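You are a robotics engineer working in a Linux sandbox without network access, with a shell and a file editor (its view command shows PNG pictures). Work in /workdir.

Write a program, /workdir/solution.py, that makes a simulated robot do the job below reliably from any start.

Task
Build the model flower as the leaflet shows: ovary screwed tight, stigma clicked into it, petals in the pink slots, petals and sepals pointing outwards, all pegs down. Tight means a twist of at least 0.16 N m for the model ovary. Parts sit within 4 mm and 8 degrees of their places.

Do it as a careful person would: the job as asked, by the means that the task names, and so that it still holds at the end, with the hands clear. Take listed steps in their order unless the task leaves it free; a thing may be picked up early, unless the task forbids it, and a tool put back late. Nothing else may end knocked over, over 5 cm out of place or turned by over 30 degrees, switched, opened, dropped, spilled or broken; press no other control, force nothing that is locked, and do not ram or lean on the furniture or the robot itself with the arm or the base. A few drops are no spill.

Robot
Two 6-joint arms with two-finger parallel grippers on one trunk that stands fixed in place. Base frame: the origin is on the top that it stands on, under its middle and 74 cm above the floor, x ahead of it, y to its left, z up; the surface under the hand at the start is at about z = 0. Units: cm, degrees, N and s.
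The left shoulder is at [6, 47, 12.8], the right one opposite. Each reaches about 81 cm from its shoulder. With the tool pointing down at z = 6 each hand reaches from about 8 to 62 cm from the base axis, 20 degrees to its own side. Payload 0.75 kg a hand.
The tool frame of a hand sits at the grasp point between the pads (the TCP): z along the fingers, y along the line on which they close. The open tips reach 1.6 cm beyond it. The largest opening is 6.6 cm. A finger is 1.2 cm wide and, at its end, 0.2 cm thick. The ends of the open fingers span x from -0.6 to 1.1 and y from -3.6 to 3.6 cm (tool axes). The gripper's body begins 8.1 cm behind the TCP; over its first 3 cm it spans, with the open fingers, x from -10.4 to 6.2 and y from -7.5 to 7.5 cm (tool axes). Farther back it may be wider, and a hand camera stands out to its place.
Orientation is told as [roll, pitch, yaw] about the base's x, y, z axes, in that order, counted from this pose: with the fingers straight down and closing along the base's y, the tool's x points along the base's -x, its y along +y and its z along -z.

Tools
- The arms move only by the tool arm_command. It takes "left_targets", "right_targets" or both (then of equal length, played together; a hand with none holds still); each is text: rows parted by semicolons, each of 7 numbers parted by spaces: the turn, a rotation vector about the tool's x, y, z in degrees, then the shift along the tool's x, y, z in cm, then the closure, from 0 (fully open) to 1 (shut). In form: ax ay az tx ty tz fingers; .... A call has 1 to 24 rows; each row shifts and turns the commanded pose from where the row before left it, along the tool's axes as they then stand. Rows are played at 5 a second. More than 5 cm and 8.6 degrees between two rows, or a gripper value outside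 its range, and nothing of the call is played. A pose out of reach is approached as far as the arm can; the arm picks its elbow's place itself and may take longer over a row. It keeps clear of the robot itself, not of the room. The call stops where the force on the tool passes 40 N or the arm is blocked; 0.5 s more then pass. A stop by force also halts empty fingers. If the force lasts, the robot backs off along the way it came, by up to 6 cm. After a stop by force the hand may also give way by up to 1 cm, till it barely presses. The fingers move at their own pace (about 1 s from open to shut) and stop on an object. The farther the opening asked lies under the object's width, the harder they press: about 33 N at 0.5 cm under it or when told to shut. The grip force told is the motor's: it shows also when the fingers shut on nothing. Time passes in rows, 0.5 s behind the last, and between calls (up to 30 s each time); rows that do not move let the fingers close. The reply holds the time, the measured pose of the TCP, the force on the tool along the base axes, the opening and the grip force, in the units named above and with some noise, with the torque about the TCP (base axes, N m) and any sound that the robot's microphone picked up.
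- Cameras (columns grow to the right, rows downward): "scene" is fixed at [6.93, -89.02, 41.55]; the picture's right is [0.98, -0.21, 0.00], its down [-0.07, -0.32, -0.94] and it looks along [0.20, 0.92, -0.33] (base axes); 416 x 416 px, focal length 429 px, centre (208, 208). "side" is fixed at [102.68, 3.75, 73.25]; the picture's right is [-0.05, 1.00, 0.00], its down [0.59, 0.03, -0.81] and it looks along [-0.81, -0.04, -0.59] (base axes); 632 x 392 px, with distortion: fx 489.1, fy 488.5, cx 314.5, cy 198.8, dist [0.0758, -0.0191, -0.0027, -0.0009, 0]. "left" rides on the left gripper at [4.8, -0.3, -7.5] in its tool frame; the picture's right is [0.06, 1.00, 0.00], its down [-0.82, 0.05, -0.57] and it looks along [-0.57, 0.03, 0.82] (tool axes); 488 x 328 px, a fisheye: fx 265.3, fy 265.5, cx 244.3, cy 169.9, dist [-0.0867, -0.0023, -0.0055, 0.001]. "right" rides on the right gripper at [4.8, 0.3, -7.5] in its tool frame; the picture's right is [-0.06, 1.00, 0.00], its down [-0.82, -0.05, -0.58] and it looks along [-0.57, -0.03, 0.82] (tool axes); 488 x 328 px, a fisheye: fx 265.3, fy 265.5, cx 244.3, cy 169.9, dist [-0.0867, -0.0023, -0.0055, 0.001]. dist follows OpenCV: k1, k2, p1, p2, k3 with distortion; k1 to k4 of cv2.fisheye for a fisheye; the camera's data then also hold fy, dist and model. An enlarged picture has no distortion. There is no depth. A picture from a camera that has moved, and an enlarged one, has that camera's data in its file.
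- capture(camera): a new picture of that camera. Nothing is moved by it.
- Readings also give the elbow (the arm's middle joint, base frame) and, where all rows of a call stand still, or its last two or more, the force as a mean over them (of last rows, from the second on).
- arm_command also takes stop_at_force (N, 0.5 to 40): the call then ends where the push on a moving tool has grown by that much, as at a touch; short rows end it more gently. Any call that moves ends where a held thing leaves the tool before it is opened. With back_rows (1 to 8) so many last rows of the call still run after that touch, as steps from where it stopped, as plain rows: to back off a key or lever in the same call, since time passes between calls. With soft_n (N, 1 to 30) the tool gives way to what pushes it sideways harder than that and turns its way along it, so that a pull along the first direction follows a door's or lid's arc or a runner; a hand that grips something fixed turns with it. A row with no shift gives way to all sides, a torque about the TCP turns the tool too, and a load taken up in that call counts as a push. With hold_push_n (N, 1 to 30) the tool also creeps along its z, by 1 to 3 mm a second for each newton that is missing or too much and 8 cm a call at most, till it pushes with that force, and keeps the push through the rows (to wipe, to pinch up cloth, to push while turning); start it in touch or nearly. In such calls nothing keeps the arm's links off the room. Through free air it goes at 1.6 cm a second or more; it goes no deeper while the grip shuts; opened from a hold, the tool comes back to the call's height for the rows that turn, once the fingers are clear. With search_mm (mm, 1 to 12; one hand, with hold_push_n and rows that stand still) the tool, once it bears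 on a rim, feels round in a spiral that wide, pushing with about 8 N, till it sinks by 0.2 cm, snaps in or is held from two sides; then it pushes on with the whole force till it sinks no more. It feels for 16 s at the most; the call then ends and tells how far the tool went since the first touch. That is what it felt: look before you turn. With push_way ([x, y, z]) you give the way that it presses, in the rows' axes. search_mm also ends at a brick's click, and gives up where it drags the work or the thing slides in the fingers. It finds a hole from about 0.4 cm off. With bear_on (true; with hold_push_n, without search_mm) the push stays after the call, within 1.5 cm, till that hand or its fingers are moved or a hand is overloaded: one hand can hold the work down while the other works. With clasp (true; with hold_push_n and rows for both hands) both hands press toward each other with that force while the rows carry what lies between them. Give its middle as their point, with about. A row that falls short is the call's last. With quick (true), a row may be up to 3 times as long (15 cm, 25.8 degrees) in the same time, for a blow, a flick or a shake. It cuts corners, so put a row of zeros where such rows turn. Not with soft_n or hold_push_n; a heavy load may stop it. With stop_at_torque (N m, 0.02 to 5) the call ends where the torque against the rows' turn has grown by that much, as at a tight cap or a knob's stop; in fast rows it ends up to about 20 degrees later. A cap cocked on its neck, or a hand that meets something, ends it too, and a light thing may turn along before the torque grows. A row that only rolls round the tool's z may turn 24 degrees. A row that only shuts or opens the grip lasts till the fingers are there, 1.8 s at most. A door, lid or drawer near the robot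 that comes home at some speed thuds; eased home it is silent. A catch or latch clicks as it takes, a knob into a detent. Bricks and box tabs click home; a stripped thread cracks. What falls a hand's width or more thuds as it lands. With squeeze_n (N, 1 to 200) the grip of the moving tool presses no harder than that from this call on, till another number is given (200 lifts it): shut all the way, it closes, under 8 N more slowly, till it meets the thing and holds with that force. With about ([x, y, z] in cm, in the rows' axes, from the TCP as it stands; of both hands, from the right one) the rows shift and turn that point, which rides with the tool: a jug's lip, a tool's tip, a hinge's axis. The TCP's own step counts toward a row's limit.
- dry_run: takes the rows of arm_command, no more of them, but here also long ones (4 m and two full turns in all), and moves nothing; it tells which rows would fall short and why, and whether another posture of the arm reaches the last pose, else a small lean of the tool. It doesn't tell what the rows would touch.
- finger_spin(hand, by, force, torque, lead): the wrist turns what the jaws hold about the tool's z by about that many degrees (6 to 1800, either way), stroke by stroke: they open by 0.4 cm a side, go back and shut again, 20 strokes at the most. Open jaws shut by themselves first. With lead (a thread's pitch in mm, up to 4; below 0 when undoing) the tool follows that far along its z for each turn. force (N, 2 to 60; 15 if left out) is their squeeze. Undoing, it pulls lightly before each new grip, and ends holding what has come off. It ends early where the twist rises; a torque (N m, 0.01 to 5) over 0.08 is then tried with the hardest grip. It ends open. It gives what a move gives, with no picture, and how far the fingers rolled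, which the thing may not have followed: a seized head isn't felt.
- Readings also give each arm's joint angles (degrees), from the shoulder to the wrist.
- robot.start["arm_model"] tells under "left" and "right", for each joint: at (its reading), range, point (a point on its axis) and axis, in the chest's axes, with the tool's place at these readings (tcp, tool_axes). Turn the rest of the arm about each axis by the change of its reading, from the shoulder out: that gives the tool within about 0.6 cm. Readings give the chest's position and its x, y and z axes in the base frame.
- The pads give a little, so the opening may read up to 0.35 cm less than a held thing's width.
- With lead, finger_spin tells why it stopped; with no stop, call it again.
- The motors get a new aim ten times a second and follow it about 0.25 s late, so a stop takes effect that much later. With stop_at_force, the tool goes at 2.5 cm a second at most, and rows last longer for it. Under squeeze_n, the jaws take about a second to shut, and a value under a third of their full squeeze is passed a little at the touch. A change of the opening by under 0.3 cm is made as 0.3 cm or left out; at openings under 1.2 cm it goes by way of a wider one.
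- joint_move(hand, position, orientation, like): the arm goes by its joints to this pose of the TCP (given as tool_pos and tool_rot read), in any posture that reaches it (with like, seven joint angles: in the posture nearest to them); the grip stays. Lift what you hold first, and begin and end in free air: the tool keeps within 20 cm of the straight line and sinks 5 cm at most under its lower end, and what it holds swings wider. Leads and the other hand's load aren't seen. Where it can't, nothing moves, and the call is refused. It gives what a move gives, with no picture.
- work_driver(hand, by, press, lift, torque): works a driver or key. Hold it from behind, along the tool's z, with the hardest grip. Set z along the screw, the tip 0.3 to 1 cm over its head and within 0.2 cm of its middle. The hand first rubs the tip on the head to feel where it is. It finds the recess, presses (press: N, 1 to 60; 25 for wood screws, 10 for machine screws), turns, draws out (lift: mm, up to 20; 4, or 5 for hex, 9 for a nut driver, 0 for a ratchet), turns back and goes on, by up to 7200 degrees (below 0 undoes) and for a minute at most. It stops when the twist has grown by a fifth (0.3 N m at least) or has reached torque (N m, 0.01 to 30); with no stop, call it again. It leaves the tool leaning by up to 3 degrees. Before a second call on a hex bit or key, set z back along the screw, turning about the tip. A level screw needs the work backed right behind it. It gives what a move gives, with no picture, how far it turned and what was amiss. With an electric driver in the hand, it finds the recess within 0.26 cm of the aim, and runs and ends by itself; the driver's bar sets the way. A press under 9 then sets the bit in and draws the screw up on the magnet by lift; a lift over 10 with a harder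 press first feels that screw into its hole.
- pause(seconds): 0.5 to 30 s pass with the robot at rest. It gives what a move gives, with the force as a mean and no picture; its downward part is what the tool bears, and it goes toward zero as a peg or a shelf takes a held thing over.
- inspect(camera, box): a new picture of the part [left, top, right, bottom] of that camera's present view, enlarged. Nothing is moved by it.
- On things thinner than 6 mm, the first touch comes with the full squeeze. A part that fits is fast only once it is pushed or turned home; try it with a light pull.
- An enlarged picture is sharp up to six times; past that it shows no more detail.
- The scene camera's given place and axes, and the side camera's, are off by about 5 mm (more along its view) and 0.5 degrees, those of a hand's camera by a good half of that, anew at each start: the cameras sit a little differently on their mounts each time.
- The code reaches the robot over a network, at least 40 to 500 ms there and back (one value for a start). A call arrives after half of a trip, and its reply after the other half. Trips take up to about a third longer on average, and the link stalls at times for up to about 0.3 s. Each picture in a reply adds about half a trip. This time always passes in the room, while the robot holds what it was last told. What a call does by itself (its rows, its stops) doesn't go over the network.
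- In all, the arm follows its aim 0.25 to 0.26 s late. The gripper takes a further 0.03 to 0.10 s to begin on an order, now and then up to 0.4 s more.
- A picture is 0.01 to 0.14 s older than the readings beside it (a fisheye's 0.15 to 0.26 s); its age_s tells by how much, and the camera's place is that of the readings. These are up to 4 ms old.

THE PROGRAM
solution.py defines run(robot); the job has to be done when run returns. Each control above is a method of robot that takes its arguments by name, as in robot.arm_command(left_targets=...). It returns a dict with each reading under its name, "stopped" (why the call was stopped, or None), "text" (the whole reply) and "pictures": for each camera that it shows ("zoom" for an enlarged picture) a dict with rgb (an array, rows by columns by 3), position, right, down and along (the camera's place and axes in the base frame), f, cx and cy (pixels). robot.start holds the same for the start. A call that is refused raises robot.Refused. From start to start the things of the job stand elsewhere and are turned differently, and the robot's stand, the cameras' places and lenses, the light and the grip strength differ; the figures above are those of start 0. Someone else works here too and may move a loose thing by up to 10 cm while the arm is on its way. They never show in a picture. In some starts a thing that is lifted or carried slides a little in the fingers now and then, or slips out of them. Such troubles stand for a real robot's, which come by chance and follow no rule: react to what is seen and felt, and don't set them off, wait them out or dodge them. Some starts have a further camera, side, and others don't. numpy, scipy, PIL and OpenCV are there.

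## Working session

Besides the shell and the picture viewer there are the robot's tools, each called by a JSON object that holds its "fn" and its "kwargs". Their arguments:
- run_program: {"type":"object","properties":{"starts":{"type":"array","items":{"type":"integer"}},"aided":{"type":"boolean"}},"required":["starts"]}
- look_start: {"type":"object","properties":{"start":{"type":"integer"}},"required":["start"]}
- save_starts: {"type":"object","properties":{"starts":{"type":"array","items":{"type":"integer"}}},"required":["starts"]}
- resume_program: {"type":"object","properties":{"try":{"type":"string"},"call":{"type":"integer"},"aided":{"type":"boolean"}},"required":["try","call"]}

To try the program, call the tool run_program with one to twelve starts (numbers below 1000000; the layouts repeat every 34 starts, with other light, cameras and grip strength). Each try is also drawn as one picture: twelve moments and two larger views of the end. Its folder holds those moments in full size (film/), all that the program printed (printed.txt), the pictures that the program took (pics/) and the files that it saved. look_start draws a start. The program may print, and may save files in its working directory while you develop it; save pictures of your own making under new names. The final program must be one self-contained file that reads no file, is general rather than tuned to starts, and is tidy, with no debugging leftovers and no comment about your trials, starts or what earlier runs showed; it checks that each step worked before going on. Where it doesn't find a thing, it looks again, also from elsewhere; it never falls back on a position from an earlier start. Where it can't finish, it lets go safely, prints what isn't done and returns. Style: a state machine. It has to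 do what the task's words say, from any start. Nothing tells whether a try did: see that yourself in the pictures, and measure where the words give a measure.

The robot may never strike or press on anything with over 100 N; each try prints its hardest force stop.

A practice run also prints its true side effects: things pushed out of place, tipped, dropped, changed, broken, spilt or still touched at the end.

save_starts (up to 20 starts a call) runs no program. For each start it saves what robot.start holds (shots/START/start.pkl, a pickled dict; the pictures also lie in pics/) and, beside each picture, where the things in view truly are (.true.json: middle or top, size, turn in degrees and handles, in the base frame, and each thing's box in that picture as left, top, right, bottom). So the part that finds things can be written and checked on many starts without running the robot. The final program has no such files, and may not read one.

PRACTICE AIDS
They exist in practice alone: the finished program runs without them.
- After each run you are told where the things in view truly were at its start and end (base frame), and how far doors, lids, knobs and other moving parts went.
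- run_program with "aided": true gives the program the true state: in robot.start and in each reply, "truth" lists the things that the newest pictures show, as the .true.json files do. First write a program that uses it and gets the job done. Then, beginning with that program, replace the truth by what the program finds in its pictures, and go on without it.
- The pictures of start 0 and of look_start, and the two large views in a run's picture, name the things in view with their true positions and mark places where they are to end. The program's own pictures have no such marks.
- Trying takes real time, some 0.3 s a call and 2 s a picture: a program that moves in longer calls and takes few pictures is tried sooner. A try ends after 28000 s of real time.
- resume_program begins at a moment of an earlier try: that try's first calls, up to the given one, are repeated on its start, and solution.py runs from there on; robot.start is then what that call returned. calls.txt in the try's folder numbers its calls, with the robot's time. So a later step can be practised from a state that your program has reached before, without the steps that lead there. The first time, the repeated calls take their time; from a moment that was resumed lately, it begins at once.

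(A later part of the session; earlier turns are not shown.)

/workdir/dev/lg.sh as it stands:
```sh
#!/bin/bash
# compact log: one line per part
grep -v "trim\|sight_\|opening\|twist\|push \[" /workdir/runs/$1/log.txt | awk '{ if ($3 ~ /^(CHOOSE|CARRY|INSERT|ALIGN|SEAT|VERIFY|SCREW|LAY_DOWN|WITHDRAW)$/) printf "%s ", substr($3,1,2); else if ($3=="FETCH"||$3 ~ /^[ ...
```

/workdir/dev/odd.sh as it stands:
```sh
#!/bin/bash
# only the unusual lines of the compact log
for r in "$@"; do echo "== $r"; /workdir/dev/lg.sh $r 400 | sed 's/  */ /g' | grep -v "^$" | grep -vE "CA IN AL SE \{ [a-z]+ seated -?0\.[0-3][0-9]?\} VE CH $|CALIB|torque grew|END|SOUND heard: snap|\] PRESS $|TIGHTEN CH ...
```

{"fn": "run_program", "kwargs": {"starts": [174,175,177,178,180,182,184,185,188,190,193,201]}}

```text
start 174: the program ran to its end; ended at 725 s after 499 calls; force stops 0; side effects: none; picture: runs/040_start174/film.png
truly, at the start (base frame, cm): flower model stand middle [32.1, -1.8, 6.3], turned -165.0 degrees; model petal middle [21.2, 31.9, 1.4], turned -87.0 degrees; model sepal middle [26.0, -19.8, 2.0], turned -89.0 degrees; model stamen middle [41.5, -19.5, 4.8], turned -89.0 degrees; model petal middle [28.1, 23.9, 2.8], turned -81.0 degrees; model sepal middle [26.1, -24.8, 2.0], turned -89.0 degrees; model stamen middle [41.5, -24.5, 4.8], turned -89.0 degrees; model petal middle [29.4, 15.4, 2.8], turned -81.0 degrees; model sepal middle [12.7, -25.8, 0.9], turned -21.0 degrees; model stamen middle [41.6, -29.5, 4.8], turned -89.0 degrees; model petal middle [37.6, 34.0, 2.8], turned -81.0 degrees; model sepal middle [26.3, -34.8, 2.0], turned -89.0 degrees; model stamen middle [41.7, -34.5, 4.8], turned -89.0 degrees; model petal middle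 [38.9, 25.6, 2.8], turned -81.0 degrees; model sepal middle [22.9, -41.4, 1.9], turned -111.0 degrees; model stamen middle [41.8, -39.5, 4.8], turned -89.0 degrees
truly, at the end (base frame, cm): flower model stand middle [32.1, -1.6, 6.3], turned -174.0 degrees; model petal middle [40.9, -3.5, 12.2], turned -102.0 degrees; model sepal middle [31.3, 6.7, 11.4], turned 6.0 degrees; model stamen middle [31.8, 1.7, 14.2], turned -128.0 degrees; model petal middle [23.9, -5.1, 12.2], turned 114.0 degrees; model sepal middle [37.7, -7.8, 11.4], turned -138.0 degrees; model stamen middle [30.5, -4.4, 14.2], turned 128.0 degrees; model petal middle [33.0, -10.5, 12.2], turned -174.0 degrees; model sepal middle [39.7, 1.7, 11.4], turned -66.0 degrees; model stamen middle [35.2, -0.2, 14.2], turned -79.0 degrees; model petal middle [36.7, 6.1, 12.2], turned -30.0 degrees; model sepal middle [24.1, 0.2, 11.4], turned 78.0 degrees; model stamen middle [34.3, -4.1, 14.2], turned -107.0 degrees; model petal middle [26.2, 5.1, 12.2], turned 42.0 degrees; model sepal middle [27.9, -8.7, 11.4], turned 150.0 degrees; model stamen middle [28.9, -0.9, 14.2], turned 125.0 degrees
the flower is built
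t 724.7 calls 499 pics 121

start 175: the program ran to its end; ended at 927 s after 538 calls; force stops 0; side effects: none; picture: runs/040_start175/film.png
truly, at the start (base frame, cm): flower model stand middle [29.7, 0.1, 6.3], turned 29.0 degrees; model petal middle [24.8, 37.9, 2.8], turned -87.0 degrees; model sepal middle [26.7, -21.4, 2.0], turned -82.0 degrees; model stamen middle [42.0, -19.2, 4.8], turned -82.0 degrees; model petal middle [25.3, 29.3, 2.8], turned -87.0 degrees; model sepal middle [27.4, -26.3, 2.0], turned -82.0 degrees; model stamen middle [42.7, -24.1, 4.8], turned -82.0 degrees; model petal middle [25.8, 20.7, 2.8], turned -87.0 degrees; model sepal middle [28.1, -31.3, 2.0], turned -82.0 degrees; model stamen middle [43.4, -29.1, 4.8], turned -82.0 degrees; model petal middle [35.8, 38.5, 2.8], turned -87.0 degrees; model sepal middle [12.0, -29.2, 0.9], turned -152.0 degrees; model stamen middle [44.1, -34.0, 4.8], turned -82.0 degrees; model petal middle [36.3, 29.9, 2.8], turned -87.0 degrees; model sepal middle [29.5, -41.2, 2.0], turned -82.0 degrees; model stamen middle [44.8, -39.0, 4.8], turned -82.0 degrees
truly, at the end (base frame, cm): flower model stand middle [29.7, 0.1, 6.3], turned 29.0 degrees; model petal middle [21.0, -1.6, 12.2], turned 101.0 degrees; model sepal middle [37.9, 1.7, 11.4], turned -79.0 degrees; model stamen middle [27.5, -2.3, 14.2], turned -93.0 degrees; model petal middle [28.7, -8.7, 12.2], turned 173.0 degrees; model sepal middle [22.2, 3.6, 11.4], turned 65.0 degrees; model stamen middle [31.4, -2.8, 14.2], turned 95.0 degrees; model petal middle [35.8, 6.7, 12.2], turned -43.0 degrees; model sepal middle [24.1, -6.0, 11.4], turned 137.0 degrees; model stamen middle [33.0,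 0.8, 14.2], turned 174.0 degrees; model petal middle [37.8, -3.6, 12.2], turned -115.0 degrees; model sepal middle [30.7, 8.4, 11.4], turned -7.0 degrees; model stamen middle [26.8, 1.5, 14.2], turned 14.0 degrees; model petal middle [25.3, 7.9, 12.2], turned 29.0 degrees; model sepal middle [33.8, -7.1, 11.4], turned -151.0 degrees; model stamen middle [30.1, 3.4, 14.2], turned -175.0 degrees
the flower is built
t 927.1 calls 538 pics 135

start 177: the program ran to its end; ended at 768 s after 517 calls; force stops 0; side effects: none; picture: runs/040_start177/film.png
truly, at the start (base frame, cm): flower model stand middle [27.5, -2.7, 6.3], turned 64.0 degrees; model petal middle [25.0, 32.5, 2.8], turned -70.0 degrees; model sepal middle [26.1, -21.5, 2.0], turned -90.0 degrees; model stamen middle [41.5, -21.5, 4.8], turned -90.0 degrees; model petal middle [27.9, 24.4, 2.8], turned -70.0 degrees; model sepal middle [26.1, -26.5, 2.0], turned -90.0 degrees; model stamen middle [41.5, -26.5, 4.8], turned -90.0 degrees; model petal middle [30.8, 16.3, 2.8], turned -70.0 degrees; model sepal middle [16.4, -28.5, 0.9], turned 7.0 degrees; model stamen middle [41.5, -31.5, 4.8], turned -90.0 degrees; model petal middle [35.4, 36.2, 2.8], turned -70.0 degrees; model sepal middle [21.1, -37.7, 1.8], turned -45.0 degrees; model stamen middle [41.5, -36.5, 4.8], turned -90.0 degrees; model petal middle [38.3, 28.1, 2.8], turned -70.0 degrees; model sepal middle [33.4, -43.4, 1.9], turned -27.0 degrees; model stamen middle [41.5, -41.5, 4.8], turned -90.0 degrees
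truly, at the end (base frame, cm): flower model stand middle [27.5, -2.7, 6.3], turned 64.0 degrees; model petal middle [31.8, -10.5, 12.2], turned -152.0 degrees; model sepal middle [23.6, 4.6, 11.4], turned 28.0 degrees; model stamen middle [27.1, -6.0, 14.2], turned -142.0 degrees; model petal middle [28.7, 6.1, 12.2], turned -8.0 degrees; model sepal middle [35.0, -6.3, 11.4], turned -116.0 degrees; model stamen middle [26.0, 0.2, 14.2], turned 44.0 degrees; model petal middle [19.5, 1.2, 12.2], turned 64.0 degrees; model sepal middle [33.3, 3.3, 11.4], turned -44.0 degrees; model stamen middle [30.5, -4.2, 14.2], turned 20.0 degrees; model petal middle [21.4, -9.2, 12.2], turned 136.0 degrees; model sepal middle [26.5, -10.9, 11.4], turned 172.0 degrees; model stamen middle [24.3, -3.3, 14.2], turned -139.0 degrees; model petal middle [36.3, -1.1, 12.2], turned -80.0 degrees; model sepal middle [19.4, -4.2, 11.4], turned 100.0 degrees; model stamen middle [29.8, -0.3, 14.2], turned 47.0 degrees
the flower is built
t 767.6 calls 517 pics 131

start 178: the program ran to its end; ended at 733 s after 505 calls; force stops 0; side effects: none; picture: runs/040_start178/film.png
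truly, at the start (base frame, cm): flower model stand middle [33.8, -2.3, 6.3], turned -22.0 degrees; model petal middle [23.0, 41.7, 1.4], turned -55.0 degrees; model sepal middle [29.0, -20.9, 2.0], turned -93.0 degrees; model stamen middle [44.4, -21.7, 4.8], turned -93.0 degrees; model petal middle [27.2, 29.3, 2.8], turned -92.0 degrees; model sepal middle [28.7, -25.9, 2.0], turned -93.0 degrees; model stamen middle [44.1, -26.7, 4.8], turned -93.0 degrees; model petal middle [26.8, 20.7, 2.8], turned -92.0 degrees; model sepal middle [11.3, -29.8, 0.9], turned -47.0 degrees; model stamen middle [43.8, -31.7, 4.8], turned -93.0 degrees; model petal middle [38.5, 37.4, 2.8], turned -92.0 degrees; model sepal middle [28.2, -35.9, 2.0], turned -93.0 degrees; model stamen middle [43.6, -36.7, 4.8], turned -93.0 degrees; model petal middle [38.2, 28.8, 2.8], turned -92.0 degrees; model sepal middle [27.9, -40.9, 2.0], turned -93.0 degrees; model stamen middle [43.3, -41.7, 4.8], turned -93.0 degrees
truly, at the end (base frame, cm): flower model stand middle [33.8, -2.3, 6.3], turned -22.0 degrees; model petal middle [26.9, 3.4, 12.2], turned 50.0 degrees; model sepal middle [31.8, 5.7, 11.4], turned 14.0 degrees; model stamen middle [30.5, -2.1, 14.2], turned -22.0 degrees; model petal middle [36.0, -11.0, 12.2], turned -166.0 degrees; model sepal middle [40.2, -7.6, 11.4], turned -130.0 degrees; model stamen middle [36.6, -0.6, 14.2], turned -166.0 degrees; model petal middle [26.2, -7.1, 12.2], turned 122.0 degrees; model sepal middle [40.8, 2.1, 11.4], turned -58.0 degrees; model stamen middle [33.0, 0.9, 14.2], turned 84.0 degrees; model petal middle [37.1, 6.0, 12.2], turned -22.0 degrees; model sepal middle [25.5, -1.8, 11.4], turned 86.0 degrees; model stamen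 middle [36.3, -4.4, 14.2], turned -88.0 degrees; model petal middle [42.7, -3.0, 12.2], turned -94.0 degrees; model sepal middle [30.7, -10.0, 11.4], turned 158.0 degrees; model stamen middle [32.6, -5.4, 14.2], turned 170.0 degrees
the flower is built
t 732.5 calls 505 pics 127

start 180: the program ran to its end; ended at 778 s after 479 calls; force stops 0; side effects: none; picture: runs/040_start180/film.png
truly, at the start (base frame, cm): flower model stand middle [27.4, 0.6, 6.3], turned -65.0 degrees; model petal middle [29.9, 36.0, 2.8], turned -95.0 degrees; model sepal middle [29.9, -21.1, 2.0], turned -96.0 degrees; model stamen middle [45.2, -22.7, 4.8], turned -96.0 degrees; model petal middle [29.2, 27.4, 2.8], turned -95.0 degrees; model sepal middle [29.4, -26.1, 2.0], turned -96.0 degrees; model stamen middle [44.7, -27.6, 4.8], turned -96.0 degrees; model petal middle [28.5, 18.9, 2.8], turned -95.0 degrees; model sepal middle [18.6, -32.3, 0.9], turned -165.0 degrees; model stamen middle [44.2, -32.6, 4.8], turned -96.0 degrees; model petal middle [45.3, 38.9, 1.4], turned -172.0 degrees; model sepal middle [28.3, -36.0, 2.0], turned -96.0 degrees; model stamen middle [43.7, -37.6, 4.8], turned -96.0 degrees; model petal middle [40.2, 26.5, 2.8], turned -95.0 degrees; model sepal middle [27.8, -41.0, 2.0], turned -96.0 degrees; model stamen middle [43.2, -42.6, 4.8], turned -96.0 degrees
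truly, at the end (base frame, cm): flower model stand middle [27.4, 0.6, 6.3], turned -65.0 degrees; model petal middle [18.6, 2.3, 12.2], turned 79.0 degrees; model sepal middle [35.5, -0.9, 11.4], turned -101.0 degrees; model stamen middle [30.6, 0.0, 14.2], turned 147.0 degrees; model petal middle [35.5, 4.4, 12.2], turned -65.0 degrees; model sepal middle [21.7, 6.7, 11.4], turned 43.0 degrees; model stamen middle [24.4, -0.8, 14.2], turned 79.0 degrees; model petal middle [33.5, -5.9, 12.2], turned -137.0 degrees; model sepal middle [31.4, 7.9, 11.4], turned -29.0 degrees; model stamen middle [29.0, 3.5, 14.2], turned 114.0 degrees; model petal middle [23.1, -7.2, 12.2], turned 151.0 degrees; model sepal middle [19.9, -2.9, 11.4], turned 115.0 degrees; model stamen middle [27.8, -2.7, 14.2], turned 92.0 degrees; model petal middle [26.3, 9.5, 12.2], turned 7.0 degrees; model sepal middle [28.5, -7.6, 11.4], turned -173.0 degrees; model stamen middle [25.2, 3.0, 14.2], turned 157.0 degrees
the flower is built
t 777.6 calls 479 pics 122

start 182: the program ran to its end; ended at 766 s after 536 calls; force stops 0; side effects: none; picture: runs/040_start182/film.png
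truly, at the start (base frame, cm): flower model stand middle [28.0, -0.7, 6.3], turned -24.0 degrees; model petal middle [25.8, 34.4, 2.8], turned -84.0 degrees; model sepal middle [26.8, -21.2, 2.0], turned -92.0 degrees; model stamen middle [42.2, -21.8, 4.8], turned -92.0 degrees; model petal middle [26.7, 25.8, 2.8], turned -84.0 degrees; model sepal middle [26.6, -26.2, 2.0], turned -92.0 degrees; model stamen middle [42.0, -26.8, 4.8], turned -92.0 degrees; model petal middle [27.6, 17.3, 2.8], turned -84.0 degrees; model sepal middle [15.3, -29.8, 0.9], turned -151.0 degrees; model stamen middle [41.8, -31.8, 4.8], turned -92.0 degrees; model petal middle [36.8, 41.9, 0.5], turned 83.0 degrees; model sepal middle [26.3, -36.2, 2.0], turned -92.0 degrees; model stamen middle [41.7, -36.8, 4.8], turned -92.0 degrees; model petal middle [37.6, 27.0, 2.8], turned -84.0 degrees; model sepal middle [26.1, -41.2, 2.0], turned -92.0 degrees; model stamen middle [41.5, -41.8, 4.8], turned -92.0 degrees
truly, at the end (base frame, cm): flower model stand middle [28.0, -0.7, 6.3], turned -23.0 degrees; model petal middle [21.3, 5.2, 12.2], turned 49.0 degrees; model sepal middle [24.7, -8.3, 11.4], turned 157.0 degrees; model stamen middle [24.8, -0.4, 14.2], turned -22.0 degrees; model petal middle [20.4, -5.3, 12.2], turned 121.0 degrees; model sepal middle [35.2, 3.5, 11.4], turned -59.0 degrees; model stamen middle [30.5, -2.9, 14.2], turned 140.0 degrees; model petal middle [31.6, 7.5, 12.2], turned -23.0 degrees; model sepal middle [26.2, 7.4, 11.4], turned 13.0 degrees; model stamen middle [27.3, 2.5, 14.2], turned 99.0 degrees; model petal middle [36.9, -1.6, 12.2], turned -95.0 degrees; model sepal middle [19.8, 0.1, 11.4], turned 85.0 degrees; model stamen middle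 [30.9, 1.0, 14.2], turned 88.0 degrees; model petal middle [30.0, -9.4, 12.2], turned -167.0 degrees; model sepal middle [34.3, -6.2, 11.4], turned -131.0 degrees; model stamen middle [26.7, -3.7, 14.2], turned 94.0 degrees
the flower is built
t 765.9 calls 536 pics 130

start 184: the program ran to its end; ended at 796 s after 486 calls; force stops 0; side effects: none; picture: runs/040_start184/film.png
truly, at the start (base frame, cm): flower model stand middle [34.6, 0.1, 6.3], turned -104.0 degrees; model petal middle [28.1, 45.6, 2.8], turned -90.0 degrees; model sepal middle [26.1, -16.5, 2.0], turned -90.0 degrees; model stamen middle [41.5, -16.5, 4.8], turned -90.0 degrees; model petal middle [28.1, 37.0, 2.8], turned -90.0 degrees; model sepal middle [26.1, -21.5, 2.0], turned -90.0 degrees; model stamen middle [41.5, -21.5, 4.8], turned -90.0 degrees; model petal middle [27.4, 25.0, 1.4], turned 59.0 degrees; model sepal middle [15.2, -23.8, 0.9], turned -1.0 degrees; model stamen middle [41.5, -26.5, 4.8], turned -90.0 degrees; model petal middle [39.1, 45.6, 2.8], turned -90.0 degrees; model sepal middle [12.1, -32.9, 0.9], turned 105.0 degrees; model stamen middle [41.5, -31.5, 4.8], turned -90.0 degrees; model petal middle [43.5, 37.2, 1.4], turned 79.0 degrees; model sepal middle [31.0, -38.6, 2.0], turned -24.0 degrees; model stamen middle [41.5, -36.5, 4.8], turned -90.0 degrees
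truly, at the end (base frame, cm): flower model stand middle [34.5, 0.0, 6.3], turned -106.0 degrees; model petal middle [39.5, 7.5, 12.2], turned -34.0 degrees; model sepal middle [26.5, 2.2, 11.4], turned 74.0 degrees; model stamen middle [31.3, 0.9, 14.2], turned 27.0 degrees; model petal middle [26.1, -3.1, 12.2], turned 110.0 degrees; model sepal middle [39.7, -6.4, 11.4], turned -142.0 degrees; model stamen middle [32.7, -2.7, 14.2], turned 41.0 degrees; model petal middle [43.1, -2.3, 12.2], turned -106.0 degrees; model sepal middle [42.3, 3.0, 11.4], turned -70.0 degrees; model stamen middle [36.5, -2.5, 14.2], turned -157.0 degrees; model petal middle [34.9, -8.9, 12.2], turned -178.0 degrees; model sepal middle [34.2, 8.3, 11.4], turned 2.0 degrees; model stamen middle [34.4, 3.3, 14.2], turned -117.0 degrees; model petal middle [29.0, 7.0, 12.2], turned 38.0 degrees; model sepal middle [29.9, -6.9, 11.4], turned 146.0 degrees; model stamen middle [37.6, 1.2, 14.2], turned 34.0 degrees
the flower is built
t 796.2 calls 486 pics 120

start 185: the program ran to its end; ended at 866 s after 624 calls; force stops 1, the hardest at 47 N; side effects: none; picture: runs/040_start185/film.png
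truly, at the start (base frame, cm): flower model stand middle [27.6, -3.3, 6.3], turned 85.0 degrees; model petal middle [21.3, 37.9, 1.4], turned -91.0 degrees; model sepal middle [27.5, -21.1, 2.0], turned -93.0 degrees; model stamen middle [42.9, -21.9, 4.8], turned -93.0 degrees; model petal middle [27.4, 29.8, 2.8], turned -88.0 degrees; model sepal middle [27.2, -26.1, 2.0], turned -93.0 degrees; model stamen middle [42.6, -26.9, 4.8], turned -93.0 degrees; model petal middle [27.3, 18.2, 1.4], turned 26.0 degrees; model sepal middle [27.0, -31.1, 2.0], turned -93.0 degrees; model stamen middle [42.4, -31.9, 4.8], turned -93.0 degrees; model petal middle [38.1, 38.7, 2.8], turned -88.0 degrees; model sepal middle [26.7, -36.1, 2.0], turned -93.0 degrees; model stamen middle [42.1, -36.9, 4.8], turned -93.0 degrees; model petal middle [38.4, 30.2, 2.8], turned -88.0 degrees; model sepal middle [26.5, -41.1, 2.0], turned -93.0 degrees; model stamen middle [41.9, -41.9, 4.8], turned -93.0 degrees
truly, at the end (base frame, cm): flower model stand middle [27.6, -3.2, 6.3], turned 84.0 degrees; model petal middle [18.7, -2.4, 12.2], turned 84.0 degrees; model sepal middle [31.0, 4.3, 11.4], turned -24.0 degrees; model stamen middle [28.3, -6.5, 14.2], turned 159.0 degrees; model petal middle [35.4, 1.2, 12.2], turned -60.0 degrees; model sepal middle [21.5, 2.3, 11.4], turned 48.0 degrees; model stamen middle [25.2, -1.1, 14.2], turned -29.0 degrees; model petal middle [25.7, 5.5, 12.2], turned 12.0 degrees; model sepal middle [29.4, -11.3, 11.4], turned -168.0 degrees; model stamen middle [29.0, -0.2, 14.2], turned -102.0 degrees; model petal middle [24.1, -11.4, 12.2], turned 156.0 degrees; model sepal middle [20.5, -7.4, 11.4], turned 120.0 degrees; model stamen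 middle [30.9, -3.6, 14.2], turned -83.0 degrees; model petal middle [34.3, -9.2, 12.2], turned -132.0 degrees; model sepal middle [35.9, -4.0, 11.4], turned -96.0 degrees; model stamen middle [24.8, -4.9, 14.2], turned -77.0 degrees
not done: stigma not clicked in
t 866.1 calls 624 pics 166

start 188: the program ran to its end; ended at 733 s after 539 calls; force stops 0; side effects: none; picture: runs/040_start188/film.png
truly, at the start (base frame, cm): flower model stand middle [34.2, -1.6, 6.3], turned 167.0 degrees; model petal middle [21.7, 39.3, 0.5], turned 89.0 degrees; model sepal middle [33.4, -19.3, 2.0], turned -175.0 degrees; model stamen middle [41.5, -21.5, 4.8], turned -90.0 degrees; model petal middle [27.8, 25.1, 2.8], turned -87.0 degrees; model sepal middle [26.1, -26.5, 2.0], turned -90.0 degrees; model stamen middle [41.5, -26.5, 4.8], turned -90.0 degrees; model petal middle [28.3, 16.5, 2.8], turned -87.0 degrees; model sepal middle [12.3, -27.3, 0.9], turned 5.0 degrees; model stamen middle [41.5, -31.5, 4.8], turned -90.0 degrees; model petal middle [38.3, 34.3, 2.8], turned -87.0 degrees; model sepal middle [26.1, -36.5, 2.0], turned -90.0 degrees; model stamen middle [41.5, -36.5, 4.8], turned -90.0 degrees; model petal middle [38.8, 25.7, 2.8], turned -87.0 degrees; model sepal middle [26.1, -41.5, 2.0], turned -90.0 degrees; model stamen middle [41.5, -41.5, 4.8], turned -90.0 degrees
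truly, at the end (base frame, cm): flower model stand middle [34.2, -1.6, 6.3], turned 167.0 degrees; model petal middle [32.3, -10.3, 12.2], turned 167.0 degrees; model sepal middle [28.0, -7.0, 11.4], turned 131.0 degrees; model stamen middle [35.6, -4.6, 14.2], turned -93.0 degrees; model petal middle [30.7, 6.7, 12.2], turned 23.0 degrees; model sepal middle [42.5, -0.8, 11.4], turned -85.0 degrees; model stamen middle [31.8, -3.7, 14.2], turned -126.0 degrees; model petal middle [41.0, 4.3, 12.2], turned -49.0 degrees; model sepal middle [36.1, 6.5, 11.4], turned -13.0 degrees; model stamen middle [37.5, -1.3, 14.2], turned 36.0 degrees; model petal middle [25.3, -2.4, 12.2], turned 95.0 degrees; model sepal middle [27.1, 2.7, 11.4], turned 59.0 degrees; model stamen middle [35.0, 1.6, 14.2], turned 47.0 degrees; model petal middle [41.9, -6.2, 12.2], turned -121.0 degrees; model sepal middle [37.5, -9.2, 11.4], turned -157.0 degrees; model stamen middle [31.4, 0.2, 14.2], turned 45.0 degrees
the flower is built
t 732.6 calls 539 pics 124

start 190: the program ran to its end; ended at 785 s after 532 calls; force stops 0; side effects: none; picture: runs/040_start190/film.png
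truly, at the start (base frame, cm): flower model stand middle [34.5, -1.0, 6.3], turned -27.0 degrees; model petal middle [21.2, 39.8, 1.4], turned -102.0 degrees; model sepal middle [35.5, -18.4, 2.0], turned -140.0 degrees; model stamen middle [42.4, -21.1, 4.8], turned -90.0 degrees; model petal middle [28.4, 29.9, 2.8], turned -81.0 degrees; model sepal middle [27.0, -26.0, 2.0], turned -90.0 degrees; model stamen middle [42.4, -26.1, 4.8], turned -90.0 degrees; model petal middle [29.7, 21.4, 2.8], turned -81.0 degrees; model sepal middle [8.5, -29.0, 0.9], turned 93.0 degrees; model stamen middle [42.3, -31.1, 4.8], turned -90.0 degrees; model petal middle [38.0, 40.1, 2.8], turned -81.0 degrees; model sepal middle [26.9, -36.0, 2.0], turned -90.0 degrees; model stamen middle [42.3, -36.1, 4.8], turned -90.0 degrees; model petal middle [39.3, 31.6, 2.8], turned -81.0 degrees; model sepal middle [26.9, -41.0, 2.0], turned -90.0 degrees; model stamen middle [42.3, -41.1, 4.8], turned -90.0 degrees
truly, at the end (base frame, cm): flower model stand middle [34.5, -1.0, 6.3], turned -27.0 degrees; model petal middle [28.2, 5.3, 12.2], turned 45.0 degrees; model sepal middle [41.9, 2.8, 11.4], turned -63.0 degrees; model stamen middle [33.0, -4.0, 14.2], turned 166.0 degrees; model petal middle [26.6, -5.1, 12.2], turned 117.0 degrees; model sepal middle [30.7, -8.4, 11.4], turned 153.0 degrees; model stamen middle [31.2, -0.5, 14.2], turned 34.0 degrees; model petal middle [38.5, 6.9, 12.2], turned -27.0 degrees; model sepal middle [33.2, 7.2, 11.4], turned 9.0 degrees; model stamen middle [37.4, 0.5, 14.2], turned -166.0 degrees; model petal middle [35.9, -9.8, 12.2], turned -171.0 degrees; model sepal middle [26.3, 0.2, 11.4], turned 81.0 degrees; model stamen middle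 [34.0, 2.2, 14.2], turned 39.0 degrees; model petal middle [43.3, -2.4, 12.2], turned -99.0 degrees; model sepal middle [40.4, -6.9, 11.4], turned -135.0 degrees; model stamen middle [36.8, -3.3, 14.2], turned -105.0 degrees
the flower is built
t 784.6 calls 532 pics 134

start 193: the program ran to its end; ended at 859 s after 607 calls; force stops 0; side effects: none; picture: runs/040_start193/film.png
truly, at the start (base frame, cm): flower model stand middle [35.8, -3.2, 6.3], turned -53.0 degrees; model petal middle [27.2, 36.7, 2.8], turned -89.0 degrees; model sepal middle [32.0, -18.8, 1.9], turned 165.0 degrees; model stamen middle [43.3, -22.5, 4.8], turned -95.0 degrees; model petal middle [27.3, 28.1, 2.8], turned -89.0 degrees; model sepal middle [27.5, -26.1, 2.0], turned -95.0 degrees; model stamen middle [42.9, -27.4, 4.8], turned -95.0 degrees; model petal middle [27.4, 19.5, 2.8], turned -89.0 degrees; model sepal middle [9.9, -27.1, 0.9], turned -19.0 degrees; model stamen middle [42.5, -32.4, 4.8], turned -95.0 degrees; model petal middle [38.3, 36.8, 2.8], turned -89.0 degrees; model sepal middle [26.7, -36.1, 2.0], turned -95.0 degrees; model stamen middle [42.0, -37.4, 4.8], turned -95.0 degrees; model petal middle [44.5, 27.1, 1.4], turned 78.0 degrees; model sepal middle [26.2, -41.0, 2.0], turned -95.0 degrees; model stamen middle [41.6, -42.4, 4.8], turned -95.0 degrees
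truly, at the end (base frame, cm): flower model stand middle [35.7, -3.2, 6.3], turned -53.0 degrees; model petal middle [32.9, 5.2, 12.2], turned 19.0 degrees; model sepal middle [29.1, -8.2, 11.4], turned 127.0 degrees; model stamen middle [36.8, -6.3, 14.2], turned 29.0 degrees; model petal middle [33.2, -11.8, 12.2], turned 163.0 degrees; model sepal middle [44.0, -3.1, 11.4], turned -89.0 degrees; model stamen middle [33.0, -1.3, 14.2], turned -146.0 degrees; model petal middle [43.0, -8.4, 12.2], turned -125.0 degrees; model sepal middle [38.2, 4.7, 11.4], turned -17.0 degrees; model stamen middle [33.1, -5.2, 14.2], turned 2.0 degrees; model petal middle [26.8, -3.4, 12.2], turned 91.0 degrees; model sepal middle [38.5, -11.1, 11.4], turned -161.0 degrees; model stamen middle [39.0, -3.2, 14.2], turned 58.0 degrees; model petal middle [42.9, 2.1, 12.2], turned -53.0 degrees; model sepal middle [28.9, 1.5, 11.4], turned 55.0 degrees; model stamen middle [36.7, -0.1, 14.2], turned 84.0 degrees
the flower is built
t 859.2 calls 607 pics 154

start 201: the program ran to its end; ended at 806 s after 509 calls; force stops 0; side effects: none; picture: runs/040_start201/film.png
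truly, at the start (base frame, cm): flower model stand middle [32.3, -1.9, 6.3], turned -6.0 degrees; model petal middle [26.6, 34.0, 2.8], turned -85.0 degrees; model sepal middle [26.6, -20.7, 2.0], turned -91.0 degrees; model stamen middle [42.1, -20.9, 4.8], turned -91.0 degrees; model petal middle [27.4, 25.5, 2.8], turned -85.0 degrees; model sepal middle [26.6, -25.7, 2.0], turned -91.0 degrees; model stamen middle [42.0, -25.9, 4.8], turned -91.0 degrees; model petal middle [28.1, 16.9, 2.8], turned -85.0 degrees; model sepal middle [9.2, -26.5, 0.9], turned 88.0 degrees; model stamen middle [41.9, -30.9, 4.8], turned -91.0 degrees; model petal middle [37.6, 35.0, 2.8], turned -85.0 degrees; model sepal middle [12.8, -33.6, 0.9], turned 77.0 degrees; model stamen middle [41.8, -35.9, 4.8], turned -91.0 degrees; model petal middle [38.3, 26.4, 2.8], turned -85.0 degrees; model sepal middle [26.4, -40.7, 2.0], turned -91.0 degrees; model stamen middle [41.8, -40.9, 4.8], turned -91.0 degrees
truly, at the end (base frame, cm): flower model stand middle [32.2, -2.0, 6.3], turned -7.0 degrees; model petal middle [24.1, 1.8, 12.2], turned 65.0 degrees; model sepal middle [24.0, -3.6, 11.4], turned 101.0 degrees; model stamen middle [35.2, -3.3, 14.2], turned 138.0 degrees; model petal middle [33.2, 6.9, 12.2], turned -7.0 degrees; model sepal middle [37.8, 4.1, 11.4], turned -43.0 degrees; model stamen middle [31.8, -5.2, 14.2], turned -128.0 degrees; model petal middle [36.5, -9.8, 12.2], turned -151.0 degrees; model sepal middle [28.2, 5.3, 11.4], turned 29.0 degrees; model stamen middle [30.5, 0.9, 14.2], turned 103.0 degrees; model petal middle [40.9, -0.3, 12.2], turned -79.0 degrees; model sepal middle [31.2, -10.2, 11.4], turned 173.0 degrees; model stamen middle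 [28.9, -2.6, 14.2], turned 56.0 degrees; model petal middle [26.1, -8.5, 12.2], turned 137.0 degrees; model sepal middle [39.7, -5.4, 11.4], turned -115.0 degrees; model stamen middle [34.4, 0.5, 14.2], turned -74.0 degrees
the flower is built
t 805.7 calls 509 pics 128
```

```bash
cd /workdir; grep -l FAULT runs/040_start*/log.txt; dev/odd.sh 040_start185 040_start174 2>&1 | cut -c1-240; grep -n "FETCH stigma" runs/040_start185/log.txt
```

```text
== 040_start185
[30 41] SURVEY { cpu 24.99} { missing {} boards 2 leaflet True} CH 
[51 74] FETCH ovary [50.5 19.8 1.7] [ 0.9 0. -0.4] left 0/90 7.2 RELAY CA LA CH 
[65 114] FETCH ovary [17.5 10. 1.8] [ 1. 0. -0.] right 0/50 1.87 CA IN AL SE { ovary seated 0.38} VE CH SC SC SC SC 
[268 399] FETCH petal [38.5 38.5 2.8] [-0.1 -0. 1. ] left 0/20 0.35 CA IN AL SE { petal seated 1.36} WI IN AL SE { petal seated 0.12} VE CH 
[322 463] FETCH petal [21.8 37.7 1.4] [-0.3 -0.1 0.9] left 0/0 0.24 CH 
[347 493] FETCH stigma [ 9.7 -29.2 0.8] [1. 0. 0.] right 0/50 2.48 CA IN 
[357 509] SOUND heard: thud 
[357 509] STOPPED stopped in row 6 (right hand): the held thing left the tool; the commanded pose is now the measured one { interrupted: Stopped('stopped in row 6 (right hand): the held thing left the tool; the commanded pose is n
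[357 509] RECOVER CA 
[359 512] LOST { lost a stigma} 
[360 512] SURVEY { missing {} boards 2 leaflet True} CH 
[371 525] FETCH stigma [ 6.6 -21.2 0.9] [1. 0. 0.] right 0/50 5.83 
[376 536] STOPPED stopped in row 6 (right hand): the force on the tool passed its limit at 47 N (the readings are from after the stop); the commanded pose is now the measured one { interrupted: Stopped('stopped in row 6 (right han
[376 536] RECOVER CH 
[379 539] FETCH stigma [ 6.7 -21.3 0.9] [1. 0. 0.] right 0/105 8.4 RELAY CA LA CH 
[393 563] FETCH stigma [11.6 9.6 1.1] [ 1. -0. -0.1] left 0/50 2.7 CA IN AL SE { stigma seated 0.28} VE 
[418 594] INSPECT { fitted ({'sepal': 5, 'petal': 5, 'ovary': 1, 'stigma': 1}) loose [('stamen', ([ 42.4, -37.3, 4.8])), ('stamen', ([ 43.2, -22.2, 4.8])), ('stamen', ([ 42.9, -27.3, 4.8])), ('stamen', ([ 42.1, -42.3, 4.8])), ('st
[434 618] INSPECT { fitted ({'sepal': 5, 'petal': 5, 'ovary': 1, 'stigma': 1}) loose [('stamen', ([ 42.4, -37.3, 4.8])), ('stamen', ([ 43.2, -22.2, 4.8])), ('stamen', ([ 42.9, -27.3, 4.8])), ('stamen', ([ 42.1, -42.3, 4.8])), ('st
[448 638] INSPECT { fitted ({'sepal': 5, 'petal': 5, 'ovary': 1, 'stigma': 1}) loose [('stamen', ([ 42.4, -37.3, 4.8])), ('stamen', ([ 43.2, -22.2, 4.8])), ('stamen', ([ 42.9, -27.3, 4.8])), ('stamen', ([ 42.1, -42.3, 4.8])), ('st
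[462 658] INSPECT { fitted ({'sepal': 5, 'petal': 5, 'ovary': 1, 'stigma': 1}) loose [('stamen', ([ 42.4, -37.3, 4.8])), ('stamen', ([ 43.2, -22.2, 4.8])), ('stamen', ([ 42.9, -27.3, 4.8])), ('stamen', ([ 42.1, -42.3, 4.8])), ('st
[476 678] INSPECT { fitted ({'sepal': 5, 'petal': 5, 'ovary': 1, 'stigma': 1}) loose [('stamen', ([ 42.4, -37.3, 4.8])), ('stamen', ([ 43.2, -22.2, 4.8])), ('stamen', ([ 42.9, -27.3, 4.8])), ('stamen', ([ 42.1, -42.3, 4.8])), ('st
[562 783] FETCH stamen [ 42.9 -27.3 4.8] [0. 0. 1.] right 0/0 0.06 CA IN AL SE { stamen seated 1.29} WI IN AL SE { stamen seated 0.13} VE CH 
[612 845] INSPECT { fitted ({'sepal': 5, 'petal': 5, 'stamen': 5, 'ovary': 1, 'stigma': 1}) loose []} CH 
[623 860] FINISH { not done: stigma not clicked in} { fitted ({'sepal': 5, 'petal': 5, 'stamen': 5, 'ovary': 1, 'stigma': 1}) loose []} 
== 040_start174
[30 42] SURVEY { cpu 25.48} { missing {} boards 2 leaflet True} CH 
[51 77] FETCH ovary [40.4 14.2 3.8] [ 1. 0. -0.] left 0/90 6.87 RELAY CA LA CH 
[65 117] FETCH ovary [15.6 16.1 1.8] [1. 0. 0.] left 0/50 1.86 CA IN AL SE { ovary seated 0.38} VE CH SC SC SC SC 
[362 542] PRESS { push 0.7 [ 0.03 -0.09 7.52] 1.12} { push -0.1 [ 0.03 -0.1 7.54] 1.12} { push 0.1 [ 0.02 -0.11 7.54] 1.12} { push 0.6 [-0.03 -0.15 7.5 ] 1.12} { push 2.3 [-0.02 -0.14 7.49] 1.12} { push 5.6 [-0.02 -0.14 7.48] 1.12
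[487 702] INSPECT { fitted ({'sepal': 5, 'petal': 5, 'stamen': 5, 'ovary': 1, 'stigma': 1}) loose []} { cpu 4.04} CH 
[498 719] FINISH { the flower is built} { fitted ({'sepal': 5, 'petal': 5, 'stamen': 5, 'ovary': 1, 'stigma': 1}) loose []} 
277:[347 493] FETCH stigma [  9.7 -29.2   0.8] [1. 0. 0.] right 0/50 2.48 
296:[371 525] FETCH stigma [  6.6 -21.2   0.9] [1. 0. 0.] right 0/50 5.83 
305:[379 539] FETCH stigma [  6.7 -21.3   0.9] [1. 0. 0.] right 0/105 8.4 RELAY
315:[393 563] FETCH stigma [11.6  9.6  1.1] [ 1.  -0.  -0.1] left 0/50 2.7 
```

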